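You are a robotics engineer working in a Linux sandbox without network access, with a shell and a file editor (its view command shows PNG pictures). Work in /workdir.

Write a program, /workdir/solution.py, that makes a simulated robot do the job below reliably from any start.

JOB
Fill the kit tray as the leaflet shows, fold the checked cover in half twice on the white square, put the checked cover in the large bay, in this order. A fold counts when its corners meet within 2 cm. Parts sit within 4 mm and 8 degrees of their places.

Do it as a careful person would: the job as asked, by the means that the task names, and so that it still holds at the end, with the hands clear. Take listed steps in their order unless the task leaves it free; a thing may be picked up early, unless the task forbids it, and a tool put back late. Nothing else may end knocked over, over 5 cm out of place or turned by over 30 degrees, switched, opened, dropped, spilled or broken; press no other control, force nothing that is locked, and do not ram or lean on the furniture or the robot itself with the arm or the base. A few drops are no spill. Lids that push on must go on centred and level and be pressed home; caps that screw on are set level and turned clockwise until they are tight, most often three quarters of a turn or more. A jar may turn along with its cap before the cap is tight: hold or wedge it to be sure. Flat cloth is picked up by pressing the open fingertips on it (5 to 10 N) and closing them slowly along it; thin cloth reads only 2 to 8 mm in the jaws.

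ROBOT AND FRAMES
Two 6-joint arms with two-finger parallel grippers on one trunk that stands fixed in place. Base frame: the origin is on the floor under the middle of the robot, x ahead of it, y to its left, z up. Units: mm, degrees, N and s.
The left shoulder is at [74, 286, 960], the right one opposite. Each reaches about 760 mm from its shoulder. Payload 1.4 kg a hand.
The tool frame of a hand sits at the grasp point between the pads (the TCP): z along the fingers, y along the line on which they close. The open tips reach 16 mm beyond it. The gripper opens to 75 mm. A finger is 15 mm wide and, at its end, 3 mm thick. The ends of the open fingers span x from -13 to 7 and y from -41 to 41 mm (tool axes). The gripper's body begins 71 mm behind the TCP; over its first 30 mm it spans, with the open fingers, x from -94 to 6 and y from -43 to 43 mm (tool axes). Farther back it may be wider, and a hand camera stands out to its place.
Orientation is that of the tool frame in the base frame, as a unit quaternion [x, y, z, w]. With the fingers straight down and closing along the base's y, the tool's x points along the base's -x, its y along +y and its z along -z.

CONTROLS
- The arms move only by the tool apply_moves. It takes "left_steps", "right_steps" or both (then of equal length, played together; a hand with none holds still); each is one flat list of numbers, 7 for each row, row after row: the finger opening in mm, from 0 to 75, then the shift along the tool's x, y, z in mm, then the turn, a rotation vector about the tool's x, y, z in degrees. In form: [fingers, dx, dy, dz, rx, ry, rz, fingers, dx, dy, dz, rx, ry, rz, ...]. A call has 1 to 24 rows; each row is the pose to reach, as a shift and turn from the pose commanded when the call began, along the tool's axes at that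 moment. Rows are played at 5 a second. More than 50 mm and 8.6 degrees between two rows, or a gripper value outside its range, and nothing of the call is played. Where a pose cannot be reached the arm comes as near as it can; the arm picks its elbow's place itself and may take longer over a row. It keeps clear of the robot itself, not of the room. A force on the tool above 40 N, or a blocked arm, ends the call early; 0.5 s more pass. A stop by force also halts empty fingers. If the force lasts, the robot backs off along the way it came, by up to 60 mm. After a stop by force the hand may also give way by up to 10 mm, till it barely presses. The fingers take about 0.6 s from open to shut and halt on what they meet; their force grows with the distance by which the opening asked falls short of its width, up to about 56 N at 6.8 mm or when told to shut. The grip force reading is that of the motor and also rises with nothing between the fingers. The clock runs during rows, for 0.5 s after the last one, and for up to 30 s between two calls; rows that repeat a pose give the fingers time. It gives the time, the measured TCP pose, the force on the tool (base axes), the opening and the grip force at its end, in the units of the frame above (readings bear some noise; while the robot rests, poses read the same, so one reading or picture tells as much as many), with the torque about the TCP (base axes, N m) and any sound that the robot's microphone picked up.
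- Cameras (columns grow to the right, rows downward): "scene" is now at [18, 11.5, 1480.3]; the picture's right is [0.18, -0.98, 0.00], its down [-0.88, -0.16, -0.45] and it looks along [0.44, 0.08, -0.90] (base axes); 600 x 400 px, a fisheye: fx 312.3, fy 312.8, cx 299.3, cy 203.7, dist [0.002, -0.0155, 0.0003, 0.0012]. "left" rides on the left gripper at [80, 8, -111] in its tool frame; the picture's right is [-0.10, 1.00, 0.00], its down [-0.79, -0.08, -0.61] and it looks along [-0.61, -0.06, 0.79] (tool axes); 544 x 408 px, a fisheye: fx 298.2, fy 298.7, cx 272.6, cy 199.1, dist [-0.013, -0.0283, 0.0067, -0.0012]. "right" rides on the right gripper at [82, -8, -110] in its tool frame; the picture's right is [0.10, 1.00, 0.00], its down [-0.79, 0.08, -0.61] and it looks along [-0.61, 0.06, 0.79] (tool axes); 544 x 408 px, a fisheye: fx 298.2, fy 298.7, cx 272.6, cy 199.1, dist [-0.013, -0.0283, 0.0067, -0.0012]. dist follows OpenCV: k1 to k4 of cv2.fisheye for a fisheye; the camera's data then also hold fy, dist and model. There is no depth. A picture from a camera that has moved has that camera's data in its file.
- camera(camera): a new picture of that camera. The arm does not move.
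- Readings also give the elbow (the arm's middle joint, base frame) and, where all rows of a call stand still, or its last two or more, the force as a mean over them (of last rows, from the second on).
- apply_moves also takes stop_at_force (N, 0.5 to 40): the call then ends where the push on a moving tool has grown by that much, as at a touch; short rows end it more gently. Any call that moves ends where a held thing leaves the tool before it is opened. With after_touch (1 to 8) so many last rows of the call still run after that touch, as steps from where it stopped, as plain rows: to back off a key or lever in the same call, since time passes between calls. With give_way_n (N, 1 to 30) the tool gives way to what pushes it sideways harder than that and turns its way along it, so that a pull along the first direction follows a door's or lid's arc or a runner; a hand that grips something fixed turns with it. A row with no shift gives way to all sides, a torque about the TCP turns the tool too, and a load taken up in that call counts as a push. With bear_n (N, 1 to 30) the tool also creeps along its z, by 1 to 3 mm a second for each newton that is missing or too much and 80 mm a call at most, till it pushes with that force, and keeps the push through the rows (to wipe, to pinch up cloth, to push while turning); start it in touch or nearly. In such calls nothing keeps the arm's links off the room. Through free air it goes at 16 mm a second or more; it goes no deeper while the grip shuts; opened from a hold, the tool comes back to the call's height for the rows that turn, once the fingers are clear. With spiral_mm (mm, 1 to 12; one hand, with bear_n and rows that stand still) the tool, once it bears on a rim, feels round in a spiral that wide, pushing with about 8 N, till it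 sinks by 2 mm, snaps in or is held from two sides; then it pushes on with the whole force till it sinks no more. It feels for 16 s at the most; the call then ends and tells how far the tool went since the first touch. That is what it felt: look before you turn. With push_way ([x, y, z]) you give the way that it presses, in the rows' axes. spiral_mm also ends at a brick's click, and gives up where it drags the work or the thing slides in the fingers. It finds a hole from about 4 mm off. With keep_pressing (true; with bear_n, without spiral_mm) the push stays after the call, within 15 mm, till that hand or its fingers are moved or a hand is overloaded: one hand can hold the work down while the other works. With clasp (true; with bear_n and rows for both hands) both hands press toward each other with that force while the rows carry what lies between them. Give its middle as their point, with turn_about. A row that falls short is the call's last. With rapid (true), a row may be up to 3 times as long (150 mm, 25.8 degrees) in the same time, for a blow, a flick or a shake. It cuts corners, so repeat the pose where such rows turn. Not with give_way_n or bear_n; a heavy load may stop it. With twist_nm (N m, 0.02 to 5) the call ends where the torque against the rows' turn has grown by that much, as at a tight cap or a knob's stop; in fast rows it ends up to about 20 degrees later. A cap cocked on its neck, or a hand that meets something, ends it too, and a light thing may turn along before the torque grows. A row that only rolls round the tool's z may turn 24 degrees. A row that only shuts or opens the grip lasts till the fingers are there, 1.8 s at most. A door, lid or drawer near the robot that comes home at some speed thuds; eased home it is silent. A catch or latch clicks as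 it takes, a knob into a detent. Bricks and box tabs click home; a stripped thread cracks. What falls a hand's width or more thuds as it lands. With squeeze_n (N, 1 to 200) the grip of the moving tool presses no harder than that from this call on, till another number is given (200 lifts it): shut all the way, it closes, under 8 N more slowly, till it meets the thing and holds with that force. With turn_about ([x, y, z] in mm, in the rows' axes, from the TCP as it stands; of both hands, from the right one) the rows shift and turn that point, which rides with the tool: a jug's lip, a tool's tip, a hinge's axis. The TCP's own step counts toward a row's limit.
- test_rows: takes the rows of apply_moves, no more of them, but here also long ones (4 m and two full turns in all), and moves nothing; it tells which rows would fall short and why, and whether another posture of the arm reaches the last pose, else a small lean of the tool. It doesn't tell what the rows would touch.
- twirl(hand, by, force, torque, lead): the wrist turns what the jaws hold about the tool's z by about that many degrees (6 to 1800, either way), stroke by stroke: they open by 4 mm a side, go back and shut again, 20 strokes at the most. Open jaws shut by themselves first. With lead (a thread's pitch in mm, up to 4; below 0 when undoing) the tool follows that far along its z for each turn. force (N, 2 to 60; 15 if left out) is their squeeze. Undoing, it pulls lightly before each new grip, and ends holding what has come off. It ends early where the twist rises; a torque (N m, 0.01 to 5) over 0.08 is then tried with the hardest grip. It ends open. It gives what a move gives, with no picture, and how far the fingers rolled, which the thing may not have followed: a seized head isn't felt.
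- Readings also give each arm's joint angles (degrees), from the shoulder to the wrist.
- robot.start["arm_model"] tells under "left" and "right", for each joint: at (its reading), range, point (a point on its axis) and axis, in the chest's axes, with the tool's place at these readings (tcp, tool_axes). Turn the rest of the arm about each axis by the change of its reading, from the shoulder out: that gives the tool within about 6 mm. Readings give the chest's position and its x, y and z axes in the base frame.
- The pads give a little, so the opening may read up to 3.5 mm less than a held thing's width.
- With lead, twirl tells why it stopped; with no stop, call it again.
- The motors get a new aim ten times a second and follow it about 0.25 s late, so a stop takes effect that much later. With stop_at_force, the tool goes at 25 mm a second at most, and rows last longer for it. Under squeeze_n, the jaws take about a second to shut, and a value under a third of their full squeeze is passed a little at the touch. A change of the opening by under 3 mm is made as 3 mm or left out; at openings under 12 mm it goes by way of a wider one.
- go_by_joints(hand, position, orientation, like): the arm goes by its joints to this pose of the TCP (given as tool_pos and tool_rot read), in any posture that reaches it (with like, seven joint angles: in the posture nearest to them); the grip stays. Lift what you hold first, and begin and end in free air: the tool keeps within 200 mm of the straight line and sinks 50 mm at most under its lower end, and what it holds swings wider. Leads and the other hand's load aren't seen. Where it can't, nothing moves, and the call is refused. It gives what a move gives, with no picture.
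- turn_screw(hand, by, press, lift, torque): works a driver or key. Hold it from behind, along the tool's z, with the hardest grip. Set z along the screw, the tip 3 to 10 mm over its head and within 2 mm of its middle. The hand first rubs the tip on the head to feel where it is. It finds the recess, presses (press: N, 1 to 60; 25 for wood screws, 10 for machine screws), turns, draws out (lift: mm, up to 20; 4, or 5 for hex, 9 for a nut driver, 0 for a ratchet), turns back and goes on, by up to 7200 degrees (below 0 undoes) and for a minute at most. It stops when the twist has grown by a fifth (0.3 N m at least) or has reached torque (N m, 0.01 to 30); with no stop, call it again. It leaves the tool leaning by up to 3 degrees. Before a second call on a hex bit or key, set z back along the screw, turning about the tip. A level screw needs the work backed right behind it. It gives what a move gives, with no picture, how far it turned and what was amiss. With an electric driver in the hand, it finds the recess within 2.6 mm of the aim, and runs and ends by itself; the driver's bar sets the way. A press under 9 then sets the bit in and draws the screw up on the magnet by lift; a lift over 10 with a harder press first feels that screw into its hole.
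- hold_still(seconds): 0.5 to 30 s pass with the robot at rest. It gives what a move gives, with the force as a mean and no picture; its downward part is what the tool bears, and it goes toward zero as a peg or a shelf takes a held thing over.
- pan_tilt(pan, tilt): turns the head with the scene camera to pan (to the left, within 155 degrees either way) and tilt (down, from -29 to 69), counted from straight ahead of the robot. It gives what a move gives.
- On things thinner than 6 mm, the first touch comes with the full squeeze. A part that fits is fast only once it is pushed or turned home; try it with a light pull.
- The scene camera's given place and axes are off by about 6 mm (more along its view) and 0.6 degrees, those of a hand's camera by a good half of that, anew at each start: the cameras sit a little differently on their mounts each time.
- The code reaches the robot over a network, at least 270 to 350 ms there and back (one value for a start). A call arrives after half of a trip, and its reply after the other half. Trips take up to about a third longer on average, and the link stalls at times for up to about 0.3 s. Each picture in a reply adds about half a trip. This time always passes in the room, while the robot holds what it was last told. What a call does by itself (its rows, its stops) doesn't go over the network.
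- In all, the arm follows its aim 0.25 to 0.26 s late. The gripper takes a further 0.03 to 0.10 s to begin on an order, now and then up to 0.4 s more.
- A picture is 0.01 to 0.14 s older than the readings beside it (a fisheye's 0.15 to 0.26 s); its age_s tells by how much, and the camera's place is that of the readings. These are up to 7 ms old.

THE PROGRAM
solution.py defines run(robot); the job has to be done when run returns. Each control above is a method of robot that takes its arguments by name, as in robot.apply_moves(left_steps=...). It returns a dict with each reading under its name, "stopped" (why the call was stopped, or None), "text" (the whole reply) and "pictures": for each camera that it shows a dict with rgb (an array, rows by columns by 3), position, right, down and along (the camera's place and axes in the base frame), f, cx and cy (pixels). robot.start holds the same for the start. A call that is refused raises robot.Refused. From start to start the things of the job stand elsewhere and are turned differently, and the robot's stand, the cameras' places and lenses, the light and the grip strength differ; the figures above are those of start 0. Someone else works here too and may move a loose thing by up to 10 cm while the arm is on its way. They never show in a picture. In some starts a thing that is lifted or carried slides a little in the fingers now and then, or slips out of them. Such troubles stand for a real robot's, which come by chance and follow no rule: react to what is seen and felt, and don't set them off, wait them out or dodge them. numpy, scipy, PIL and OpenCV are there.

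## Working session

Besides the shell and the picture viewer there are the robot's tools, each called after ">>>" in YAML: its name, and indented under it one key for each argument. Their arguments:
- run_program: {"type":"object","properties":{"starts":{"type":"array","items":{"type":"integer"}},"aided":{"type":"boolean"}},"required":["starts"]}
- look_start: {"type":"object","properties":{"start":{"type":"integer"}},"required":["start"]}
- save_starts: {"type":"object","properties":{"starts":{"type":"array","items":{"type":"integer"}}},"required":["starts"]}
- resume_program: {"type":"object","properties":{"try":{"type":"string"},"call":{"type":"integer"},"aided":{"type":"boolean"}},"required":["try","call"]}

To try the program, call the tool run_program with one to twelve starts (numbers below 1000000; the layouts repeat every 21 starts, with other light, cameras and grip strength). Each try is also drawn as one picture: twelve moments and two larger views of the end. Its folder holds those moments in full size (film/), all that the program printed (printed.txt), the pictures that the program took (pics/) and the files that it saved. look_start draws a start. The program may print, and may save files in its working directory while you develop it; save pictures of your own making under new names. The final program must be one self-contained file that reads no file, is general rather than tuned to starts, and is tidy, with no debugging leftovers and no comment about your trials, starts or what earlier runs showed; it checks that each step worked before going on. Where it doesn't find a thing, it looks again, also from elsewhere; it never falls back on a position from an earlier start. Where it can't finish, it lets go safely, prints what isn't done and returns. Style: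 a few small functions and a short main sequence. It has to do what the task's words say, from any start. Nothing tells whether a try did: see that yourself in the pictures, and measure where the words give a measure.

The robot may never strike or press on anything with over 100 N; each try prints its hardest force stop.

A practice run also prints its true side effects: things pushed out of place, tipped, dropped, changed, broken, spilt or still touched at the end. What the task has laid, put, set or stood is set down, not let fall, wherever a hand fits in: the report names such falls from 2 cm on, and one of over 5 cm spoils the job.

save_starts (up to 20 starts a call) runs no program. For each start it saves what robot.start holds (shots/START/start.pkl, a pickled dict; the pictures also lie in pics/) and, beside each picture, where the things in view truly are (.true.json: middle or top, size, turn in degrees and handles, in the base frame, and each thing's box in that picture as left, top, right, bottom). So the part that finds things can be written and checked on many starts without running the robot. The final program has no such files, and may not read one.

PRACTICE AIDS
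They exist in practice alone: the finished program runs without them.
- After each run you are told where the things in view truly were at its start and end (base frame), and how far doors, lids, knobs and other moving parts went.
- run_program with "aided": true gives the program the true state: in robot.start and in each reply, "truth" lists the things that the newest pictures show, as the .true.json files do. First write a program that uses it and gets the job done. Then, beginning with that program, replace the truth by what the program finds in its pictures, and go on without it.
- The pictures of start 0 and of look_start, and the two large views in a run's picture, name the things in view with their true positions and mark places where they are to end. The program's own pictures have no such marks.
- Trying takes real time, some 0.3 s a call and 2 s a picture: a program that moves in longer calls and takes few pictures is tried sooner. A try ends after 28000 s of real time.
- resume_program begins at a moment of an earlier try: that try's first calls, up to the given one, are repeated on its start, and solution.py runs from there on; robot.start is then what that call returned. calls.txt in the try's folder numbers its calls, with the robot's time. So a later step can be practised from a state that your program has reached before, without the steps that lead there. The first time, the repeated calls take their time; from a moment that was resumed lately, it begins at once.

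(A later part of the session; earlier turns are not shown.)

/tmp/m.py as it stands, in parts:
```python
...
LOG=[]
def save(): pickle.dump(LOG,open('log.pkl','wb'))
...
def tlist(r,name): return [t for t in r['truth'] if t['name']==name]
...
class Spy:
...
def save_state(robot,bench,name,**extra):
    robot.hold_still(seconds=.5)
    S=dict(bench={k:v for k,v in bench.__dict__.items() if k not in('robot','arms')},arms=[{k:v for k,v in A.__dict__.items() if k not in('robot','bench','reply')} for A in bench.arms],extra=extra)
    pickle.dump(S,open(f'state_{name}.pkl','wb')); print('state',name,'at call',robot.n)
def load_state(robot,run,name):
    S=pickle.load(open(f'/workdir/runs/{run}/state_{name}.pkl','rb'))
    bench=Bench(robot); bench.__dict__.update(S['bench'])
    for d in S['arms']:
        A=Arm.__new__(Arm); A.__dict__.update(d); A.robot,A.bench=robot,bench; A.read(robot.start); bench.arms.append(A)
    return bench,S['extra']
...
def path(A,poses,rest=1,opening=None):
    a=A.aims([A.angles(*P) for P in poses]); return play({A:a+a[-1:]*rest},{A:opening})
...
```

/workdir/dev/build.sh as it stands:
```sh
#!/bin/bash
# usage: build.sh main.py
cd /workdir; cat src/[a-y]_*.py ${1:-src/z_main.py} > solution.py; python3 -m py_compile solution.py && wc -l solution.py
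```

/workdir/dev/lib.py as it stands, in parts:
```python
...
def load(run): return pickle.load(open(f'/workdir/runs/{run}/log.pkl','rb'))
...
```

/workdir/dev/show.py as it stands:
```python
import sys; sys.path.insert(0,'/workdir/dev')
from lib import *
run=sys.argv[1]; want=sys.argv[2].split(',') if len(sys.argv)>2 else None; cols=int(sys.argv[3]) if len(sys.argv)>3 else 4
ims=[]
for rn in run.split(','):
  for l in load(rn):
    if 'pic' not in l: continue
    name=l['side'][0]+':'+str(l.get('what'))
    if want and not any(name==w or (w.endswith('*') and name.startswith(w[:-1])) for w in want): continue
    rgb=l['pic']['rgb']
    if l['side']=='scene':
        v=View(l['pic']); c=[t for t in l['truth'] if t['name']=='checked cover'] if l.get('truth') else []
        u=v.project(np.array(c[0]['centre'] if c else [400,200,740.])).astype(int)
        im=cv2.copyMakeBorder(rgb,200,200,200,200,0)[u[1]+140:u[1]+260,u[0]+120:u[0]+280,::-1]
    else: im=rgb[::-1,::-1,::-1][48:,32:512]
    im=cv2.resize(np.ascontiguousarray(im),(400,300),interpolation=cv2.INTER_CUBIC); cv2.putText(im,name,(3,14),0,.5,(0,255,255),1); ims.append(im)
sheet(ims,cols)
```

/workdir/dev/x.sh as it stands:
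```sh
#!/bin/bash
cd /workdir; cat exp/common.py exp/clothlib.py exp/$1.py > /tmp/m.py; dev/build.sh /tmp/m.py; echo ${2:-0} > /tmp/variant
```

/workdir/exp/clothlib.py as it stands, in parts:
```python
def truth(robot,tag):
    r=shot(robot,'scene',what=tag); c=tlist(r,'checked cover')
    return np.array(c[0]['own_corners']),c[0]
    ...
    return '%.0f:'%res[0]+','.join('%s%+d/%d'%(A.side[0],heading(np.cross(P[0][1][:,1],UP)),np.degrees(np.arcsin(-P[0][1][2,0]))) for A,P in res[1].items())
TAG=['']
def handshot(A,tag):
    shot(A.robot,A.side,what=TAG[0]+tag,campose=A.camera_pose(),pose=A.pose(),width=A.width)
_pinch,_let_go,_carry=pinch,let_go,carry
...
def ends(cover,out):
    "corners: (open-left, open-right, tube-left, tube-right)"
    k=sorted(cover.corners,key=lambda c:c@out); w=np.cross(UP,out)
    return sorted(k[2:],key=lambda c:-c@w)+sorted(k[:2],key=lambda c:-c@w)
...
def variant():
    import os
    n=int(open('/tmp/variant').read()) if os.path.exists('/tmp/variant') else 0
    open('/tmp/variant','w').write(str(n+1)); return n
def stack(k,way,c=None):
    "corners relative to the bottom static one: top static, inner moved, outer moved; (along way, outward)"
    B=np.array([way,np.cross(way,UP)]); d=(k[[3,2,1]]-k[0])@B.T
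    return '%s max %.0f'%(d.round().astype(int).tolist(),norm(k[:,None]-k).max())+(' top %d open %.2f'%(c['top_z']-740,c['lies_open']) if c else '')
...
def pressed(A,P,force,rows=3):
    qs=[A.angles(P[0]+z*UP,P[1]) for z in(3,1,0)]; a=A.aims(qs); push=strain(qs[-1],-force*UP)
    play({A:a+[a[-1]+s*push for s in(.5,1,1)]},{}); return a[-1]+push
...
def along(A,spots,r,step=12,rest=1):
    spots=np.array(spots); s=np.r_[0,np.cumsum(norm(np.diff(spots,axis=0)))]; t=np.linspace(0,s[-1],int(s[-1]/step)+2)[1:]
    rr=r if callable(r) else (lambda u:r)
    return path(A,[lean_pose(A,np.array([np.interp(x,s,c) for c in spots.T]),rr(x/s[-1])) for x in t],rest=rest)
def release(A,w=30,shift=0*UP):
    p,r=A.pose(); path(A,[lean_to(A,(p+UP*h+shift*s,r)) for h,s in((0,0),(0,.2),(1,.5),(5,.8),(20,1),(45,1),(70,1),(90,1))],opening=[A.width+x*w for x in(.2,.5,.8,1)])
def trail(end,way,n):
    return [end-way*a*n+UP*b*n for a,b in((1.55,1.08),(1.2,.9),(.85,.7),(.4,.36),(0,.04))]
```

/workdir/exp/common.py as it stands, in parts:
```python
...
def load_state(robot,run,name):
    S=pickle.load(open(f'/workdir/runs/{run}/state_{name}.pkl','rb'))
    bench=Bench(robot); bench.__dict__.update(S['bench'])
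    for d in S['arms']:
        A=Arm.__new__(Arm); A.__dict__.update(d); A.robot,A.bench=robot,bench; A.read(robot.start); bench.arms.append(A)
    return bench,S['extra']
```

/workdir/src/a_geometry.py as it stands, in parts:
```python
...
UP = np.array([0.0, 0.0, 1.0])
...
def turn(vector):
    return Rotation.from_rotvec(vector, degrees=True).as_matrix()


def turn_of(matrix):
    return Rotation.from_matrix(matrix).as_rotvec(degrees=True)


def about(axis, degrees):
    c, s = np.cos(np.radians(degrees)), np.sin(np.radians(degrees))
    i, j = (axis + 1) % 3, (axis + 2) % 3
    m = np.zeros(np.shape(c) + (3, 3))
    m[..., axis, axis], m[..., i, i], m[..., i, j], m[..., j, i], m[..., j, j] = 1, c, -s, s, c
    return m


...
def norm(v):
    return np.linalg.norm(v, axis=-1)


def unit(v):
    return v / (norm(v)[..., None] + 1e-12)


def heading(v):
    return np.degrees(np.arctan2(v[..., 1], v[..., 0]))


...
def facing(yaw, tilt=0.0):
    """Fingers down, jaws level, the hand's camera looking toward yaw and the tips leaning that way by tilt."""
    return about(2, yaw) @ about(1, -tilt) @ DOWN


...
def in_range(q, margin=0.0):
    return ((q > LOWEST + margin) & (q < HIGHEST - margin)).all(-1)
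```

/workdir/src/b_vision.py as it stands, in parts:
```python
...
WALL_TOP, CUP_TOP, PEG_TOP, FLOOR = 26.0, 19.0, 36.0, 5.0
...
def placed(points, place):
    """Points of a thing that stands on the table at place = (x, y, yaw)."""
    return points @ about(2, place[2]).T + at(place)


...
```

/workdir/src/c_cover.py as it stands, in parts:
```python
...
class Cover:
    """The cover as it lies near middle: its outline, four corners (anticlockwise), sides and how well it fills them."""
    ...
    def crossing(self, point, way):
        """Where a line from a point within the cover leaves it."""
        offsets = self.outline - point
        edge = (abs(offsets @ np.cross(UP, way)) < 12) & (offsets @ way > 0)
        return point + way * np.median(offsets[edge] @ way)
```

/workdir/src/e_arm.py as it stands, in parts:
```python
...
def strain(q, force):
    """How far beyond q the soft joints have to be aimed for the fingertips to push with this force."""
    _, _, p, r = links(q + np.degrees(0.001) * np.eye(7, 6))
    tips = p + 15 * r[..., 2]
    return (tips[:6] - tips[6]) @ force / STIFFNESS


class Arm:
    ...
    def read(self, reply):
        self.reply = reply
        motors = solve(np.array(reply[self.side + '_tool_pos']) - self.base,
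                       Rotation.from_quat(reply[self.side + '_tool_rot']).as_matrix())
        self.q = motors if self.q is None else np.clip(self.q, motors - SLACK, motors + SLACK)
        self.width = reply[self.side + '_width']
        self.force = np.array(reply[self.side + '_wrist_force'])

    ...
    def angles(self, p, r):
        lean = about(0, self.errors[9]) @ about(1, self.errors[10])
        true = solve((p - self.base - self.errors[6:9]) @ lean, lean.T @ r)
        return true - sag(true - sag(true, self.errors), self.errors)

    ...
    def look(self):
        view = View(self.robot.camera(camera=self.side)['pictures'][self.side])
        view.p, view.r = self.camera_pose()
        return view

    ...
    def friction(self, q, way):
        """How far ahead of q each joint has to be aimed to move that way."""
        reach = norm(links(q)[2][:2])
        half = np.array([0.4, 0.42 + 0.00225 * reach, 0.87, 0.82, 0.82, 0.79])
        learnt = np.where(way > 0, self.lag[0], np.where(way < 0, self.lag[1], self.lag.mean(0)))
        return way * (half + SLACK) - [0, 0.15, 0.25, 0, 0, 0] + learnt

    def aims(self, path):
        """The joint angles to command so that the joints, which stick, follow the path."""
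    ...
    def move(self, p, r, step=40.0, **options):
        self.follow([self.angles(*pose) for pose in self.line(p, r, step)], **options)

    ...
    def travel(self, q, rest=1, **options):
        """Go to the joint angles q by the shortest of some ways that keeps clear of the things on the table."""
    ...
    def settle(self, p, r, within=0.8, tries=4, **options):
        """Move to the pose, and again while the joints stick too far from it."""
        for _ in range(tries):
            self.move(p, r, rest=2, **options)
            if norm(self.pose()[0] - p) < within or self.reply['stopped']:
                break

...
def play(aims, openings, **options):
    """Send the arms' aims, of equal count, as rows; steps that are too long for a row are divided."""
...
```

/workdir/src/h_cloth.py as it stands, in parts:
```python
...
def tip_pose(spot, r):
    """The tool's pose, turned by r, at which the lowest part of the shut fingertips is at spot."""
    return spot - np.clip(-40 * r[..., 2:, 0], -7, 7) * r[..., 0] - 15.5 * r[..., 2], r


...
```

View /workdir/m.png

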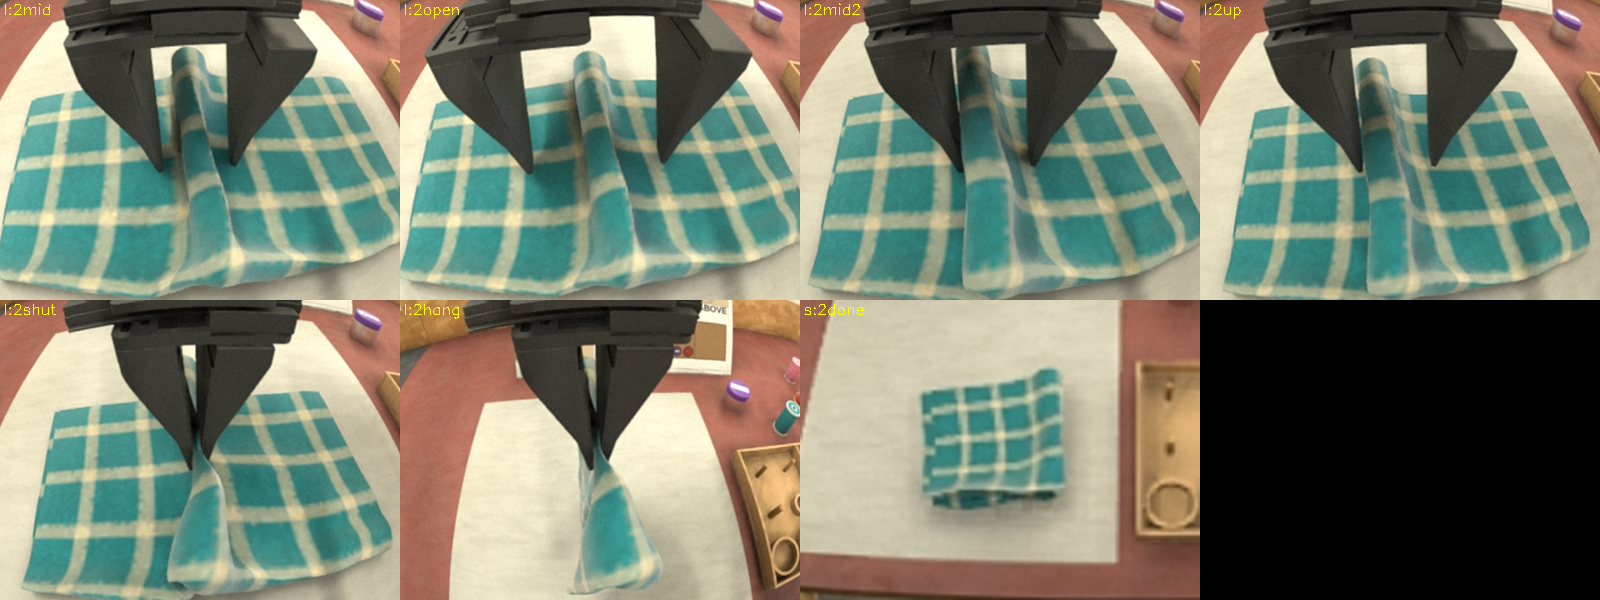

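```bash
cd /workdir; cat >> exp/clothlib.py <<'EOF'
def close_to(A,aim,to,step=4):
    for _ in range(3):
        ws=np.maximum(to,np.arange(min(A.width,A.opening)-step,to-step*(2+(to==0)),-step))
        if not len(ws) or not play({A:[aim]*len(ws)},{A:ws})['stopped']: break
def clamp(A,pin,nose,r0,w=58,dip=2,force=9.):
    r=turn(np.cross(UP,nose)*dip)@r0; y=r[:,1]*np.sign(r[:,1]@nose)
    pose=lambda width:(tip_pose(pin+5*UP,r)[0]+y*width/2,r)
    p,r=pose(w); A.travel(A.angles(p+55*UP,r),opening=w); _carry({A:(p+25*UP,r)},15); A.settle(p+8*UP,r,1.5,2); pressed(A,(p,r),force); handshot(A,'press'); z0=A.pose()[0]-p
    q0,q1=A.angles(p,r),A.angles(*pose(0)); push=strain(q0,-force*UP); fr=A.friction(q0,np.where(abs(q1-q0)>.6,np.sign(q1-q0),A.way))
    for _ in range(5):
        ws=np.maximum(0,np.arange(min(A.width,w)-4,-12,-4))
        if not play({A:[A.angles(*pose(max(x,8)))+fr+push for x in ws]},{A:ws})['stopped']: break
    print(' clamp w %.1f'%A.width,z0.round().astype(int).tolist(),(A.pose()[0]-pose(A.width)[0]).round().astype(int).tolist(),end=''); handshot(A,'pinch')
def fold2(robot,bench,d=68,w=74,w2=74,f=10,mid=38,mid2=38,h=14,bias=0,roll=0,n=115,to=-140):
    L=bench.arms[0]; X=np.array([1.,0,0])
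    cover=Cover(bench.look(),bench.square); k0,c=truth(robot,'before'); ol,o_r,tl,tr=ends(cover,X); way=unit(o_r-ol); out=np.cross(UP,way)
    span=lambda k: np.array([norm(k[2]-k[3]),norm(k[0]-k[1])])
    def note(tag):
        handshot(L,tag); k,c=truth(robot,'x'); print(' %s %.1f'%(tag,L.width),(span(k0)-span(k)).round().astype(int).tolist(),((k-k0)@way).round().astype(int).tolist(),end='')
    g=(ol+o_r)/2-d*out-bias*way; r=facing(heading(out)); TAG[0]='2'; p,r=tip_pose(g+2*UP,r); print('off %.1f'%((g-k0.mean(0))@way),end='')
    L.travel(L.angles(p+45*UP,r),opening=w); _carry({L:(p+14*UP,r)},15); L.settle(p+7*UP,r,1.5,2); aim=pressed(L,(p,r),f)
    close_to(L,aim,mid); L.move(p+8*UP,r,rest=2); L.move(p+8*UP,r,opening=w2,rest=4); aim=pressed(L,(p,r),f); close_to(L,aim,mid2)
    if mid2: L.settle(p+h*UP,r,1.5,2); close_to(L,L.aims([L.q])[-1],0)
    note('shut'); end=g+way*(g[1]-bench.square[1]-to); T=trail(end,way,n)
    along(L,[g+UP*10,g+UP*n*1.25],r,rest=3); handshot(L,'hang'); k,c=truth(robot,'x'); print(' hang',(k[[0,3,2,1],2]-740).astype(int).tolist())
    along(L,[g+UP*n*1.25,T[0]],r,25,rest=4); along(L,T,lambda u:turn(np.cross(UP,way)*roll*u)@r); release(L)
    bench.look(); k,c=truth(robot,'2done'); print('=>',stack(k,-way,c)); return way
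def stow(robot,bench,way,depth=45,roll=35,d=0,**kw):
    R=bench.arms[1]; cover=Cover(bench.look(),bench.square); out=np.cross(UP,way); TAG[0]='3'
    nose=cover.crossing(cover.middle+d*out,way); pin=nose-depth*way; r=facing(heading(out))
    for t in range(0,40,4):
        r=facing(heading(out),t)
        if in_range(R.angles(*tip_pose(nose,r)),5): break
    clamp(R,pin,way,r,w=depth+13,**kw); r=R.pose()[1]; n=148-depth
    bay=placed(np.array([0,-65,FLOOR]),bench.tray); y=about(2,bench.tray[2])[:,1]; r1=turn(np.cross(y,UP)*roll)@facing(bench.tray[2]); spin=turn_of(r.T@r1)
    along(R,[pin+5*UP,pin-way*25+UP*60,pin-way*45+UP*(n+85)],r,rest=2); handshot(R,'hang'); k,c=truth(robot,'3hang'); print(' hang',R.width,(k[[0,3,2,1],2]-740).astype(int).tolist())
    T=[bay+y*a+UP*b for a,b in((85,n+75),(62,n+15),(35,n-12),(5,n-42),(-22,n-72),(78-n-15,7))]
    along(R,[pin-way*45+UP*(n+85),T[0]],lambda u:r@turn(spin*u),25,rest=4); along(R,T,r1); handshot(R,'laid'); k,c=truth(robot,'x'); print('laid',stack(k,y,c)); release(R)
    bench.look(); k,c=truth(robot,'3done'); print('=>',stack(k,y,c),'in bay',(np.array(c['centre'])-tlist(LOG[-1],'large bay')[0]['top']).round(),(k[0]-tlist(LOG[-1],'large bay')[0]['top']).round())
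EOF
cat > exp/g6.py <<'EOF'
VAR=[(dict(bias=5),dict()),(dict(w2=60,mid2=0,bias=3),dict(depth=55)),(dict(h=4,bias=3),dict(depth=36)),(dict(mid=44,mid2=44,h=8,bias=3,d=55),dict(roll=0))]
def run(robot):
  try:
    a,b=VAR[variant()]; print(a,b)
    robot=Spy(robot); bench,ex=load_state(robot,'022_start1','strip')
    way=fold2(robot,bench,**a); save_state(robot,bench,'folded',way=way); stow(robot,bench,way,**b)
  finally: save()
EOF
dev/x.sh g6
```

```text
1197 solution.py
```

>>> resume_program:
  try: "022_start1"
  call: 85
  aided: true

```text
start 1: the program ran to its end; ended at 327 s after 48 calls; force stops 0; side effects: none; picture: runs/042_start1/film.png
truly, at the start (base frame, mm): thread spool middle [525.0, -154.0, 768.0], turned -146.0 degrees; thread spool middle [674.0, -300.0, 768.0], turned -95.0 degrees; braid reel middle [589.0, -328.0, 760.0], turned -99.0 degrees; needle tube middle [514.0, -433.0, 769.0], turned -73.0 degrees; button tin middle [587.0, -66.0, 760.0], turned 68.0 degrees; pincushion middle [568.0, -243.0, 763.0], turned 92.0 degrees; checked cover middle [466.0, 197.0, 741.0], its own corners [[303.0, 347.0, 741.0], [316.0, 45.0, 742.0], [620.0, 53.0, 741.0], [606.0, 355.0, 741.0]], 100% lying open; white square top [435.0, 190.0, 740.0], turned -90.0 degrees; large bay top [375.0, -240.0, 745.0], turned -90.0 degrees; kit tray middle [375.0, -175.0, 758.0], turned -90.0 degrees
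truly, at the end (base frame, mm): thread spool middle [525.0, -154.0, 768.0], turned -146.0 degrees; thread spool middle [674.0, -300.0, 768.0], turned -95.0 degrees; braid reel middle [589.0, -328.0, 760.0], turned -99.0 degrees; needle tube middle [514.0, -433.0, 769.0], turned -73.0 degrees; button tin middle [587.0, -66.0, 760.0], turned 68.0 degrees; pincushion middle [568.0, -243.0, 763.0], turned 92.0 degrees; checked cover middle [362.0, -207.0, 760.0], its own corners [[403.0, -75.0, 746.0], [317.0, -101.0, 746.0], [434.0, -163.0, 749.0], [439.0, -190.0, 748.0]], 33% lying open; white square top [435.0, 190.0, 740.0], turned -90.0 degrees; large bay top [375.0, -240.0, 745.0], turned -90.0 degrees; fabric roll middle [380.0, 955.0, 775.0], turned -90.0 degrees
{'bias': 5} {}
off -13.9 shut 8.5 [70, 70] [33, -37, -37, 33] hang [1, 29, 30, 2]
=> [[-29, 21], [-24, 45], [-5, -6]] max 55 top 45 open 0.28
state folded at call 27
 clamp w 3.7 [-2, -2, -5] [-2, -15, -5] hang 3.7 [1, 93, 77, 1]
laid [[-119, 35], [-89, 33], [-27, -83]] max 150 top 53 open 0.30
=> [[-115, 36], [-88, 31], [-26, -86]] max 151 top 51 open 0.33 in bay [-13.  33.  15.] [ 28. 165.   1.]
```

>>> resume_program:
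  try: "022_start1"
  call: 85
  aided: true

```text
start 1: the program ran to its end; ended at 319 s after 45 calls; force stops 0; side effects: none; picture: runs/043_start1/film.png
truly, at the start (base frame, mm): thread spool middle [525.0, -154.0, 768.0], turned -146.0 degrees; thread spool middle [674.0, -300.0, 768.0], turned -95.0 degrees; braid reel middle [589.0, -328.0, 760.0], turned -99.0 degrees; needle tube middle [514.0, -433.0, 769.0], turned -73.0 degrees; button tin middle [587.0, -66.0, 760.0], turned 68.0 degrees; pincushion middle [568.0, -243.0, 763.0], turned 92.0 degrees; checked cover middle [466.0, 197.0, 741.0], its own corners [[303.0, 347.0, 741.0], [316.0, 45.0, 742.0], [620.0, 53.0, 741.0], [606.0, 355.0, 741.0]], 100% lying open; white square top [435.0, 190.0, 740.0], turned -90.0 degrees; large bay top [375.0, -240.0, 745.0], turned -90.0 degrees; kit tray middle [375.0, -175.0, 758.0], turned -90.0 degrees
truly, at the end (base frame, mm): thread spool middle [525.0, -154.0, 768.0], turned -146.0 degrees; thread spool middle [674.0, -300.0, 768.0], turned -95.0 degrees; braid reel middle [589.0, -328.0, 760.0], turned -99.0 degrees; needle tube middle [514.0, -433.0, 769.0], turned -73.0 degrees; button tin middle [587.0, -66.0, 760.0], turned 68.0 degrees; pincushion middle [568.0, -243.0, 763.0], turned 92.0 degrees; checked cover middle [382.0, -246.0, 760.0], its own corners [[438.0, -168.0, 746.0], [425.0, -172.0, 746.0], [433.0, -180.0, 746.0], [442.0, -181.0, 749.0]], 22% lying open; white square top [435.0, 190.0, 740.0], turned -90.0 degrees; large bay top [375.0, -240.0, 745.0], turned -90.0 degrees; fabric roll middle [380.0, 955.0, 775.0], turned -90.0 degrees
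{'w2': 60, 'mid2': 0, 'bias': 3} {'depth': 55}
off -11.9 shut 7.0 [94, 71] [35, -36, -56, 39] hang [13, 32, 35, 18]
=> [[-12, -2], [-27, 18], [-10, -8]] max 33 top 42 open 0.23
state folded at call 24
 clamp w 7.0 [-2, 1, -3] [-2, -6, 0] hang 5.9 [88, 107, 94, 88]
laid [[-14, 3], [-10, -3], [-4, -13]] max 19 top 54 open 0.18
=> [[-13, 4], [-12, -5], [-4, -13]] max 19 top 54 open 0.22 in bay [ 7. -6. 15.] [63. 72.  1.]
```

```bash
cd /workdir; python3 dev/show.py 042_start1,043_start1 's:2done,r:3*,s:3*' 7; python3 -c "
import cv2; im=cv2.imread('/workdir/m.png'); cv2.imwrite('/workdir/m.png',cv2.resize(im,None,fx=.7,fy=.7,interpolation=cv2.INTER_AREA))"
```

```text
(no output)
```

View /workdir/m.png

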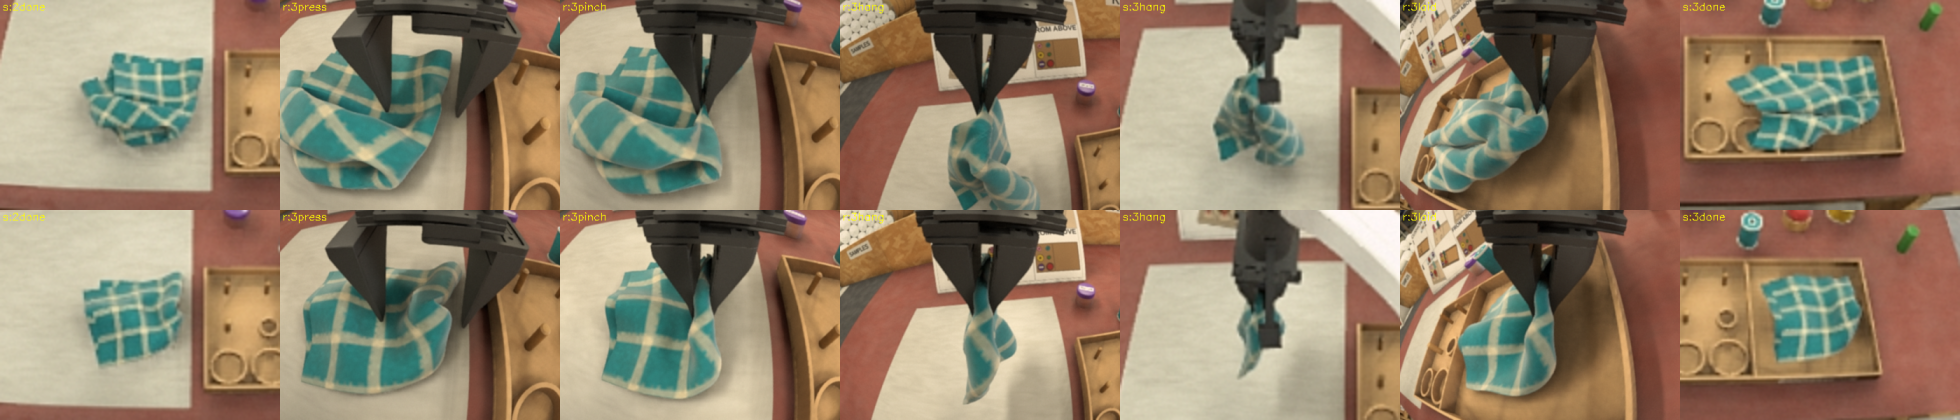

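```bash
cd /workdir; python3 dev/show.py 042_start1,043_start1,041_start1 'l:2shut,l:2hang,s:2done' 3; python3 - <<'EOF'
import sys; sys.path.insert(0,'/workdir/dev')
from lib import *
for run in ('042_start1','043_start1'):
    for l in load(run):
        if l['side']=='scene' and l['what']=='x':
            c=[t for t in l['truth'] if t['name']=='checked cover'][0]; print({k:v for k,v in c.items() if k not in('name',)}); break
EOF
```

```text
{'centre': [387.0, 185.0, 748.0], 'corners': [[454.0, 308.0, 741.0], [309.0, 295.0, 751.0], [317.0, 64.0, 744.0], [464.0, 70.0, 742.0]], 'top_z': 785.0, 'own_corners': [[454.0, 308.0, 741.0], [465.0, 75.0, 741.0], [464.0, 70.0, 742.0], [455.0, 303.0, 743.0]], 'lies_open': 0.41}
{'centre': [390.0, 183.0, 747.0], 'corners': [[455.0, 306.0, 742.0], [315.0, 294.0, 754.0], [332.0, 62.0, 743.0], [466.0, 74.0, 741.0]], 'top_z': 786.0, 'own_corners': [[455.0, 306.0, 742.0], [466.0, 74.0, 741.0], [475.0, 89.0, 742.0], [453.0, 297.0, 743.0]], 'lies_open': 0.39}
```

View /workdir/m.png

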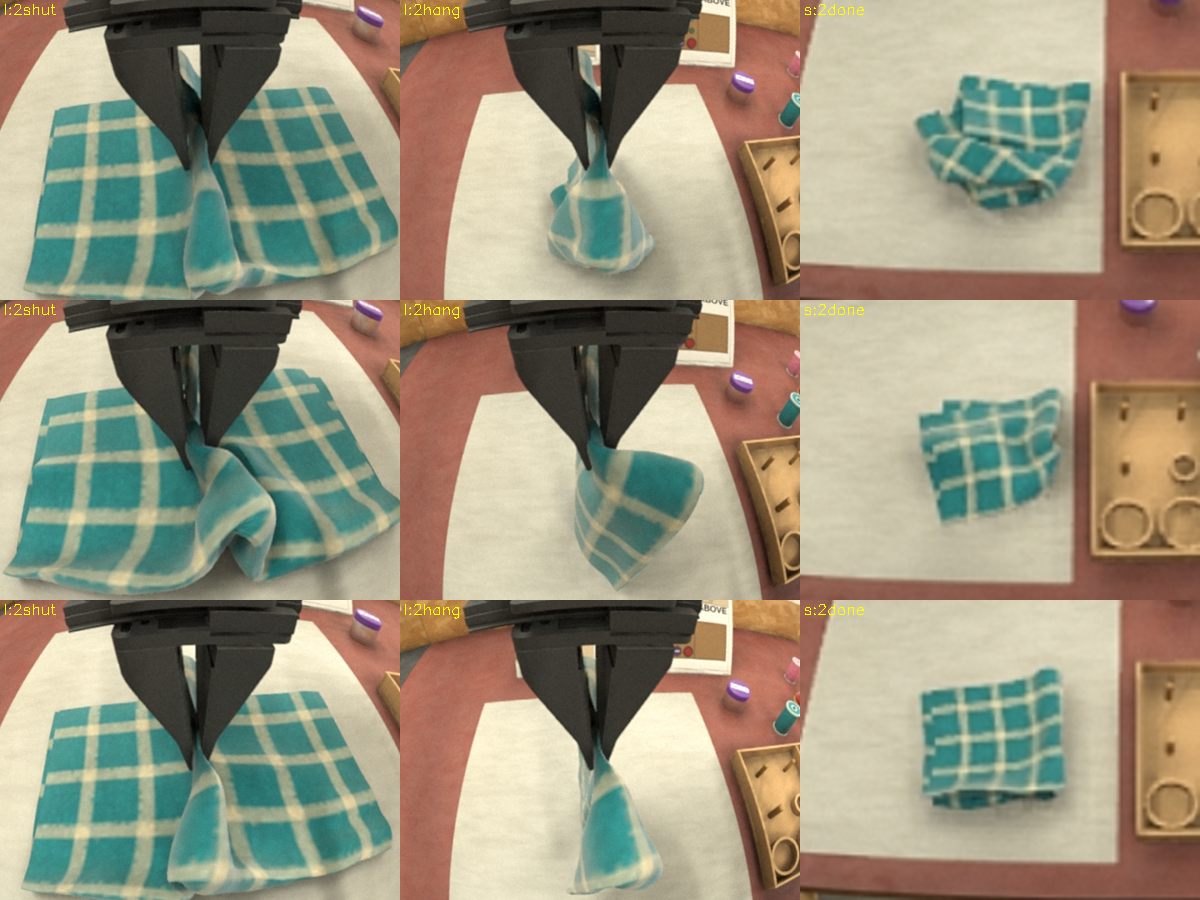

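```bash
cd /workdir; python3 - <<'EOF'
s=open('/workdir/exp/clothlib.py').read()
s=s.replace("def clamp(A,","""def tighten(A,tries=4):
    for i in range(tries):
        if A.width<5.2: break
        print('>%.1f'%A.width,end=''); aim=A.aims([A.q])[-1]; p,r=A.pose(); dz=(0,3,-3,3)[i]
        a=A.aims([A.angles(p+dz*UP,r)])[-1]
        play({A:[aim,a,a]},{A:A.width+9}); close_to(A,a,0,40)
    print('=%.1f'%A.width,end='')
def clamp(A,""")
s=s.replace("close_to(L,L.aims([L.q])[-1],0)\n    note('shut')","close_to(L,L.aims([L.q])[-1],0,step)\n    tighten(L); note('shut')").replace("n=115,to=-140)","n=115,to=-120,step=4)")
s=s.replace("print('off %.1f'%((g-k0.mean(0))@way),end='')","print('off %.1f'%((g-k0.mean(0)-SHIFT[0])@way),end='')").replace("TAG=['']","TAG=['']; SHIFT=[0]")
s=s.replace("lambda u:turn(np.cross(UP,way)*roll*u)@r); release(L)","lambda u:turn(np.cross(UP,way)*roll*u)@r); handshot(L,'laid'); release(L,shift=way*roll*.7)")
s=s.replace("print('laid',stack(k,y,c)); release(R)","release(R,shift=-y*roll*.7)")
s=s.replace("clamp(R,pin,way,r,w=depth+13,**kw);","clamp(R,pin,way,r,w=depth+13,**kw); tighten(R,tight);").replace("roll=35,d=0,**kw","roll=45,d=0,tight=3,**kw")
open('/workdir/exp/clothlib.py','w').write(s)
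s=open('/workdir/exp/common.py').read()
s=s.replace("    return bench,S['extra']","    if 'T' in S['extra']: SHIFT[0]=(bench.tray-S['extra']['T'])*[1,1,0]\n    return bench,S['extra']")
open('/workdir/exp/common.py','w').write(s)
s=open('/workdir/exp/g6.py').read()
s="VAR=[(dict(step=40,roll=35),dict()),(dict(h=6,roll=35),dict(depth=55)),(dict(h=6,step=40,roll=35,d=80),dict(depth=36)),(dict(mid=44,mid2=44,h=8,roll=35,step=40),dict())]\n"+s[s.index('def run'):]
open('/workdir/exp/g6.py','w').write(s)
EOF
dev/x.sh g6
```

```text
1205 solution.py
```

>>> resume_program:
  try: "022_start1"
  call: 85
  aided: true

```text
start 1: the program ran to its end; ended at 332 s after 53 calls; force stops 0; side effects: none; picture: runs/044_start1/film.png
truly, at the start (base frame, mm): thread spool middle [525.0, -154.0, 768.0], turned -146.0 degrees; thread spool middle [674.0, -300.0, 768.0], turned -95.0 degrees; braid reel middle [589.0, -328.0, 760.0], turned -99.0 degrees; needle tube middle [514.0, -433.0, 769.0], turned -73.0 degrees; button tin middle [587.0, -66.0, 760.0], turned 68.0 degrees; pincushion middle [568.0, -243.0, 763.0], turned 92.0 degrees; checked cover middle [466.0, 197.0, 741.0], its own corners [[303.0, 347.0, 741.0], [316.0, 45.0, 742.0], [620.0, 53.0, 741.0], [606.0, 355.0, 741.0]], 100% lying open; white square top [435.0, 190.0, 740.0], turned -90.0 degrees; large bay top [375.0, -240.0, 745.0], turned -90.0 degrees; kit tray middle [375.0, -175.0, 758.0], turned -90.0 degrees
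truly, at the end (base frame, mm): thread spool middle [525.0, -154.0, 768.0], turned -146.0 degrees; thread spool middle [674.0, -300.0, 768.0], turned -95.0 degrees; braid reel middle [589.0, -328.0, 760.0], turned -99.0 degrees; needle tube middle [514.0, -433.0, 769.0], turned -73.0 degrees; button tin middle [587.0, -66.0, 760.0], turned 68.0 degrees; pincushion middle [568.0, -243.0, 763.0], turned 92.0 degrees; checked cover middle [390.0, -258.0, 755.0], its own corners [[463.0, -179.0, 746.0], [455.0, -194.0, 747.0], [456.0, -194.0, 746.0], [466.0, -198.0, 756.0]], 25% lying open; white square top [435.0, 190.0, 740.0], turned -90.0 degrees; large bay top [374.0, -262.0, 745.0], turned -92.0 degrees; fabric roll middle [380.0, 955.0, 775.0], turned -90.0 degrees
{'step': 40, 'roll': 35} {}
off 0.5=3.0 shut 3.0 [64, 61] [23, -38, -40, 24] hang [1, 9, 23, 17]
=> [[-14, -5], [-78, 0], [-75, -9]] max 78 top 30 open 0.28
state folded at call 30
 clamp w 7.8 [-12, -3, -7] [-10, -11, -5]>7.8=4.1 hang 3.3 [45, 72, 53, 53]
=> [[-19, 3], [-15, -7], [-15, -8]] max 22 top 33 open 0.25 in bay [16.  4. 10.] [89. 83.  1.]
```

>>> resume_program:
  try: "022_start1"
  call: 85
  aided: true

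```text
start 1: the program ran to its end; ended at 353 s after 58 calls; force stops 0; side effects: none; picture: runs/045_start1/film.png
truly, at the start (base frame, mm): thread spool middle [525.0, -154.0, 768.0], turned -146.0 degrees; thread spool middle [674.0, -300.0, 768.0], turned -95.0 degrees; braid reel middle [589.0, -328.0, 760.0], turned -99.0 degrees; needle tube middle [514.0, -433.0, 769.0], turned -73.0 degrees; button tin middle [587.0, -66.0, 760.0], turned 68.0 degrees; pincushion middle [568.0, -243.0, 763.0], turned 92.0 degrees; checked cover middle [466.0, 197.0, 741.0], its own corners [[303.0, 347.0, 741.0], [316.0, 45.0, 742.0], [620.0, 53.0, 741.0], [606.0, 355.0, 741.0]], 100% lying open; white square top [435.0, 190.0, 740.0], turned -90.0 degrees; large bay top [375.0, -240.0, 745.0], turned -90.0 degrees; kit tray middle [375.0, -175.0, 758.0], turned -90.0 degrees
truly, at the end (base frame, mm): thread spool middle [525.0, -154.0, 768.0], turned -146.0 degrees; thread spool middle [674.0, -300.0, 768.0], turned -95.0 degrees; braid reel middle [589.0, -328.0, 760.0], turned -99.0 degrees; needle tube middle [514.0, -433.0, 769.0], turned -73.0 degrees; button tin middle [587.0, -66.0, 760.0], turned 68.0 degrees; pincushion middle [568.0, -243.0, 763.0], turned 92.0 degrees; checked cover middle [377.0, -237.0, 757.0], its own corners [[431.0, -180.0, 746.0], [441.0, -175.0, 752.0], [427.0, -177.0, 749.0], [426.0, -164.0, 762.0]], 23% lying open; white square top [435.0, 190.0, 740.0], turned -90.0 degrees; large bay top [375.0, -241.0, 745.0], turned -90.0 degrees; fabric roll middle [380.0, 955.0, 775.0], turned -90.0 degrees
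{'h': 6, 'roll': 35} {'depth': 55}
off 0.5>7.4=3.3 shut 3.3 [80, 70] [25, -45, -49, 31] hang [1, 21, 37, 29]
=> [[18, -26], [-12, 5], [-2, -3]] max 43 top 26 open 0.27
state folded at call 31
 clamp w 6.3 [-2, 1, -5] [2, -8, -4]>6.3>6.7>5.5=7.0 hang 7.0 [61, 77, 79, 85]
=> [[16, -5], [3, -4], [5, 10]] max 23 top 41 open 0.23 in bay [ 2.  4. 12.] [56. 61.  1.]
```

>>> resume_program:
  try: "022_start1"
  call: 85
  aided: true

```text
start 1: the program ran to its end; ended at 322 s after 49 calls; force stops 0; side effects: none; picture: runs/046_start1/film.png
truly, at the start (base frame, mm): thread spool middle [525.0, -154.0, 768.0], turned -146.0 degrees; thread spool middle [674.0, -300.0, 768.0], turned -95.0 degrees; braid reel middle [589.0, -328.0, 760.0], turned -99.0 degrees; needle tube middle [514.0, -433.0, 769.0], turned -73.0 degrees; button tin middle [587.0, -66.0, 760.0], turned 68.0 degrees; pincushion middle [568.0, -243.0, 763.0], turned 92.0 degrees; checked cover middle [466.0, 197.0, 741.0], its own corners [[303.0, 347.0, 741.0], [316.0, 45.0, 742.0], [620.0, 53.0, 741.0], [606.0, 355.0, 741.0]], 100% lying open; white square top [435.0, 190.0, 740.0], turned -90.0 degrees; large bay top [375.0, -240.0, 745.0], turned -90.0 degrees; kit tray middle [375.0, -175.0, 758.0], turned -90.0 degrees
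truly, at the end (base frame, mm): thread spool middle [525.0, -154.0, 768.0], turned -146.0 degrees; thread spool middle [674.0, -300.0, 768.0], turned -95.0 degrees; braid reel middle [589.0, -328.0, 760.0], turned -99.0 degrees; needle tube middle [514.0, -433.0, 769.0], turned -73.0 degrees; button tin middle [587.0, -66.0, 760.0], turned 68.0 degrees; pincushion middle [568.0, -243.0, 763.0], turned 92.0 degrees; checked cover middle [356.0, -207.0, 762.0], its own corners [[303.0, -74.0, 770.0], [312.0, -95.0, 750.0], [426.0, -165.0, 753.0], [387.0, -163.0, 773.0]], 25% lying open; white square top [435.0, 190.0, 740.0], turned -90.0 degrees; large bay top [375.0, -245.0, 745.0], turned -90.0 degrees; fabric roll middle [380.0, 955.0, 775.0], turned -90.0 degrees
{'h': 6, 'step': 40, 'roll': 35, 'd': 80} {'depth': 36}
off 0.5=3.7 shut 3.7 [74, 69] [29, -41, -44, 31] hang [16, 27, 33, 36]
=> [[-11, 3], [-28, 20], [-27, 24]] max 36 top 32 open 0.28
state folded at call 28
 clamp w 3.0 [-1, -1, -4] [-1, -16, -4]=3.0 hang 3.0 [3, 51, 52, 2]
=> [[-89, 84], [-91, 123], [-21, 9]] max 154 top 46 open 0.25 in bay [-19.  38.  17.] [-72. 171.  25.]
```

>>> resume_program:
  try: "022_start1"
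  call: 85
  aided: true

```text
start 1: the program ran to its end; ended at 313 s after 49 calls; force stops 0; side effects: none; picture: runs/047_start1/film.png
truly, at the start (base frame, mm): thread spool middle [525.0, -154.0, 768.0], turned -146.0 degrees; thread spool middle [674.0, -300.0, 768.0], turned -95.0 degrees; braid reel middle [589.0, -328.0, 760.0], turned -99.0 degrees; needle tube middle [514.0, -433.0, 769.0], turned -73.0 degrees; button tin middle [587.0, -66.0, 760.0], turned 68.0 degrees; pincushion middle [568.0, -243.0, 763.0], turned 92.0 degrees; checked cover middle [466.0, 197.0, 741.0], its own corners [[303.0, 347.0, 741.0], [316.0, 45.0, 742.0], [620.0, 53.0, 741.0], [606.0, 355.0, 741.0]], 100% lying open; white square top [435.0, 190.0, 740.0], turned -90.0 degrees; large bay top [375.0, -240.0, 745.0], turned -90.0 degrees; kit tray middle [375.0, -175.0, 758.0], turned -90.0 degrees
truly, at the end (base frame, mm): thread spool middle [525.0, -154.0, 768.0], turned -146.0 degrees; thread spool middle [674.0, -300.0, 768.0], turned -95.0 degrees; braid reel middle [589.0, -328.0, 760.0], turned -99.0 degrees; needle tube middle [514.0, -433.0, 769.0], turned -73.0 degrees; button tin middle [587.0, -66.0, 760.0], turned 68.0 degrees; pincushion middle [568.0, -243.0, 763.0], turned 92.0 degrees; checked cover middle [376.0, -239.0, 758.0], its own corners [[416.0, -132.0, 767.0], [424.0, -169.0, 748.0], [388.0, -203.0, 746.0], [420.0, -158.0, 765.0]], 25% lying open; white square top [435.0, 190.0, 740.0], turned -90.0 degrees; large bay top [375.0, -240.0, 745.0], turned -90.0 degrees; fabric roll middle [380.0, 955.0, 775.0], turned -90.0 degrees
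{'mid': 44, 'mid2': 44, 'h': 8, 'roll': 35, 'step': 40} {}
off 0.5=3.0 shut 3.0 [66, 62] [25, -37, -40, 26] hang [1, 16, 21, 23]
=> [[-20, 4], [-46, 5], [-39, 3]] max 46 top 31 open 0.29
state folded at call 28
 clamp w 3.7 [-2, 2, -5] [0, -10, -4]=3.7 hang 3.3 [43, 70, 72, 79]
=> [[-26, 4], [-71, -28], [-37, 8]] max 79 top 46 open 0.25 in bay [ 1.  1. 13.] [ 41. 108.  22.]
```

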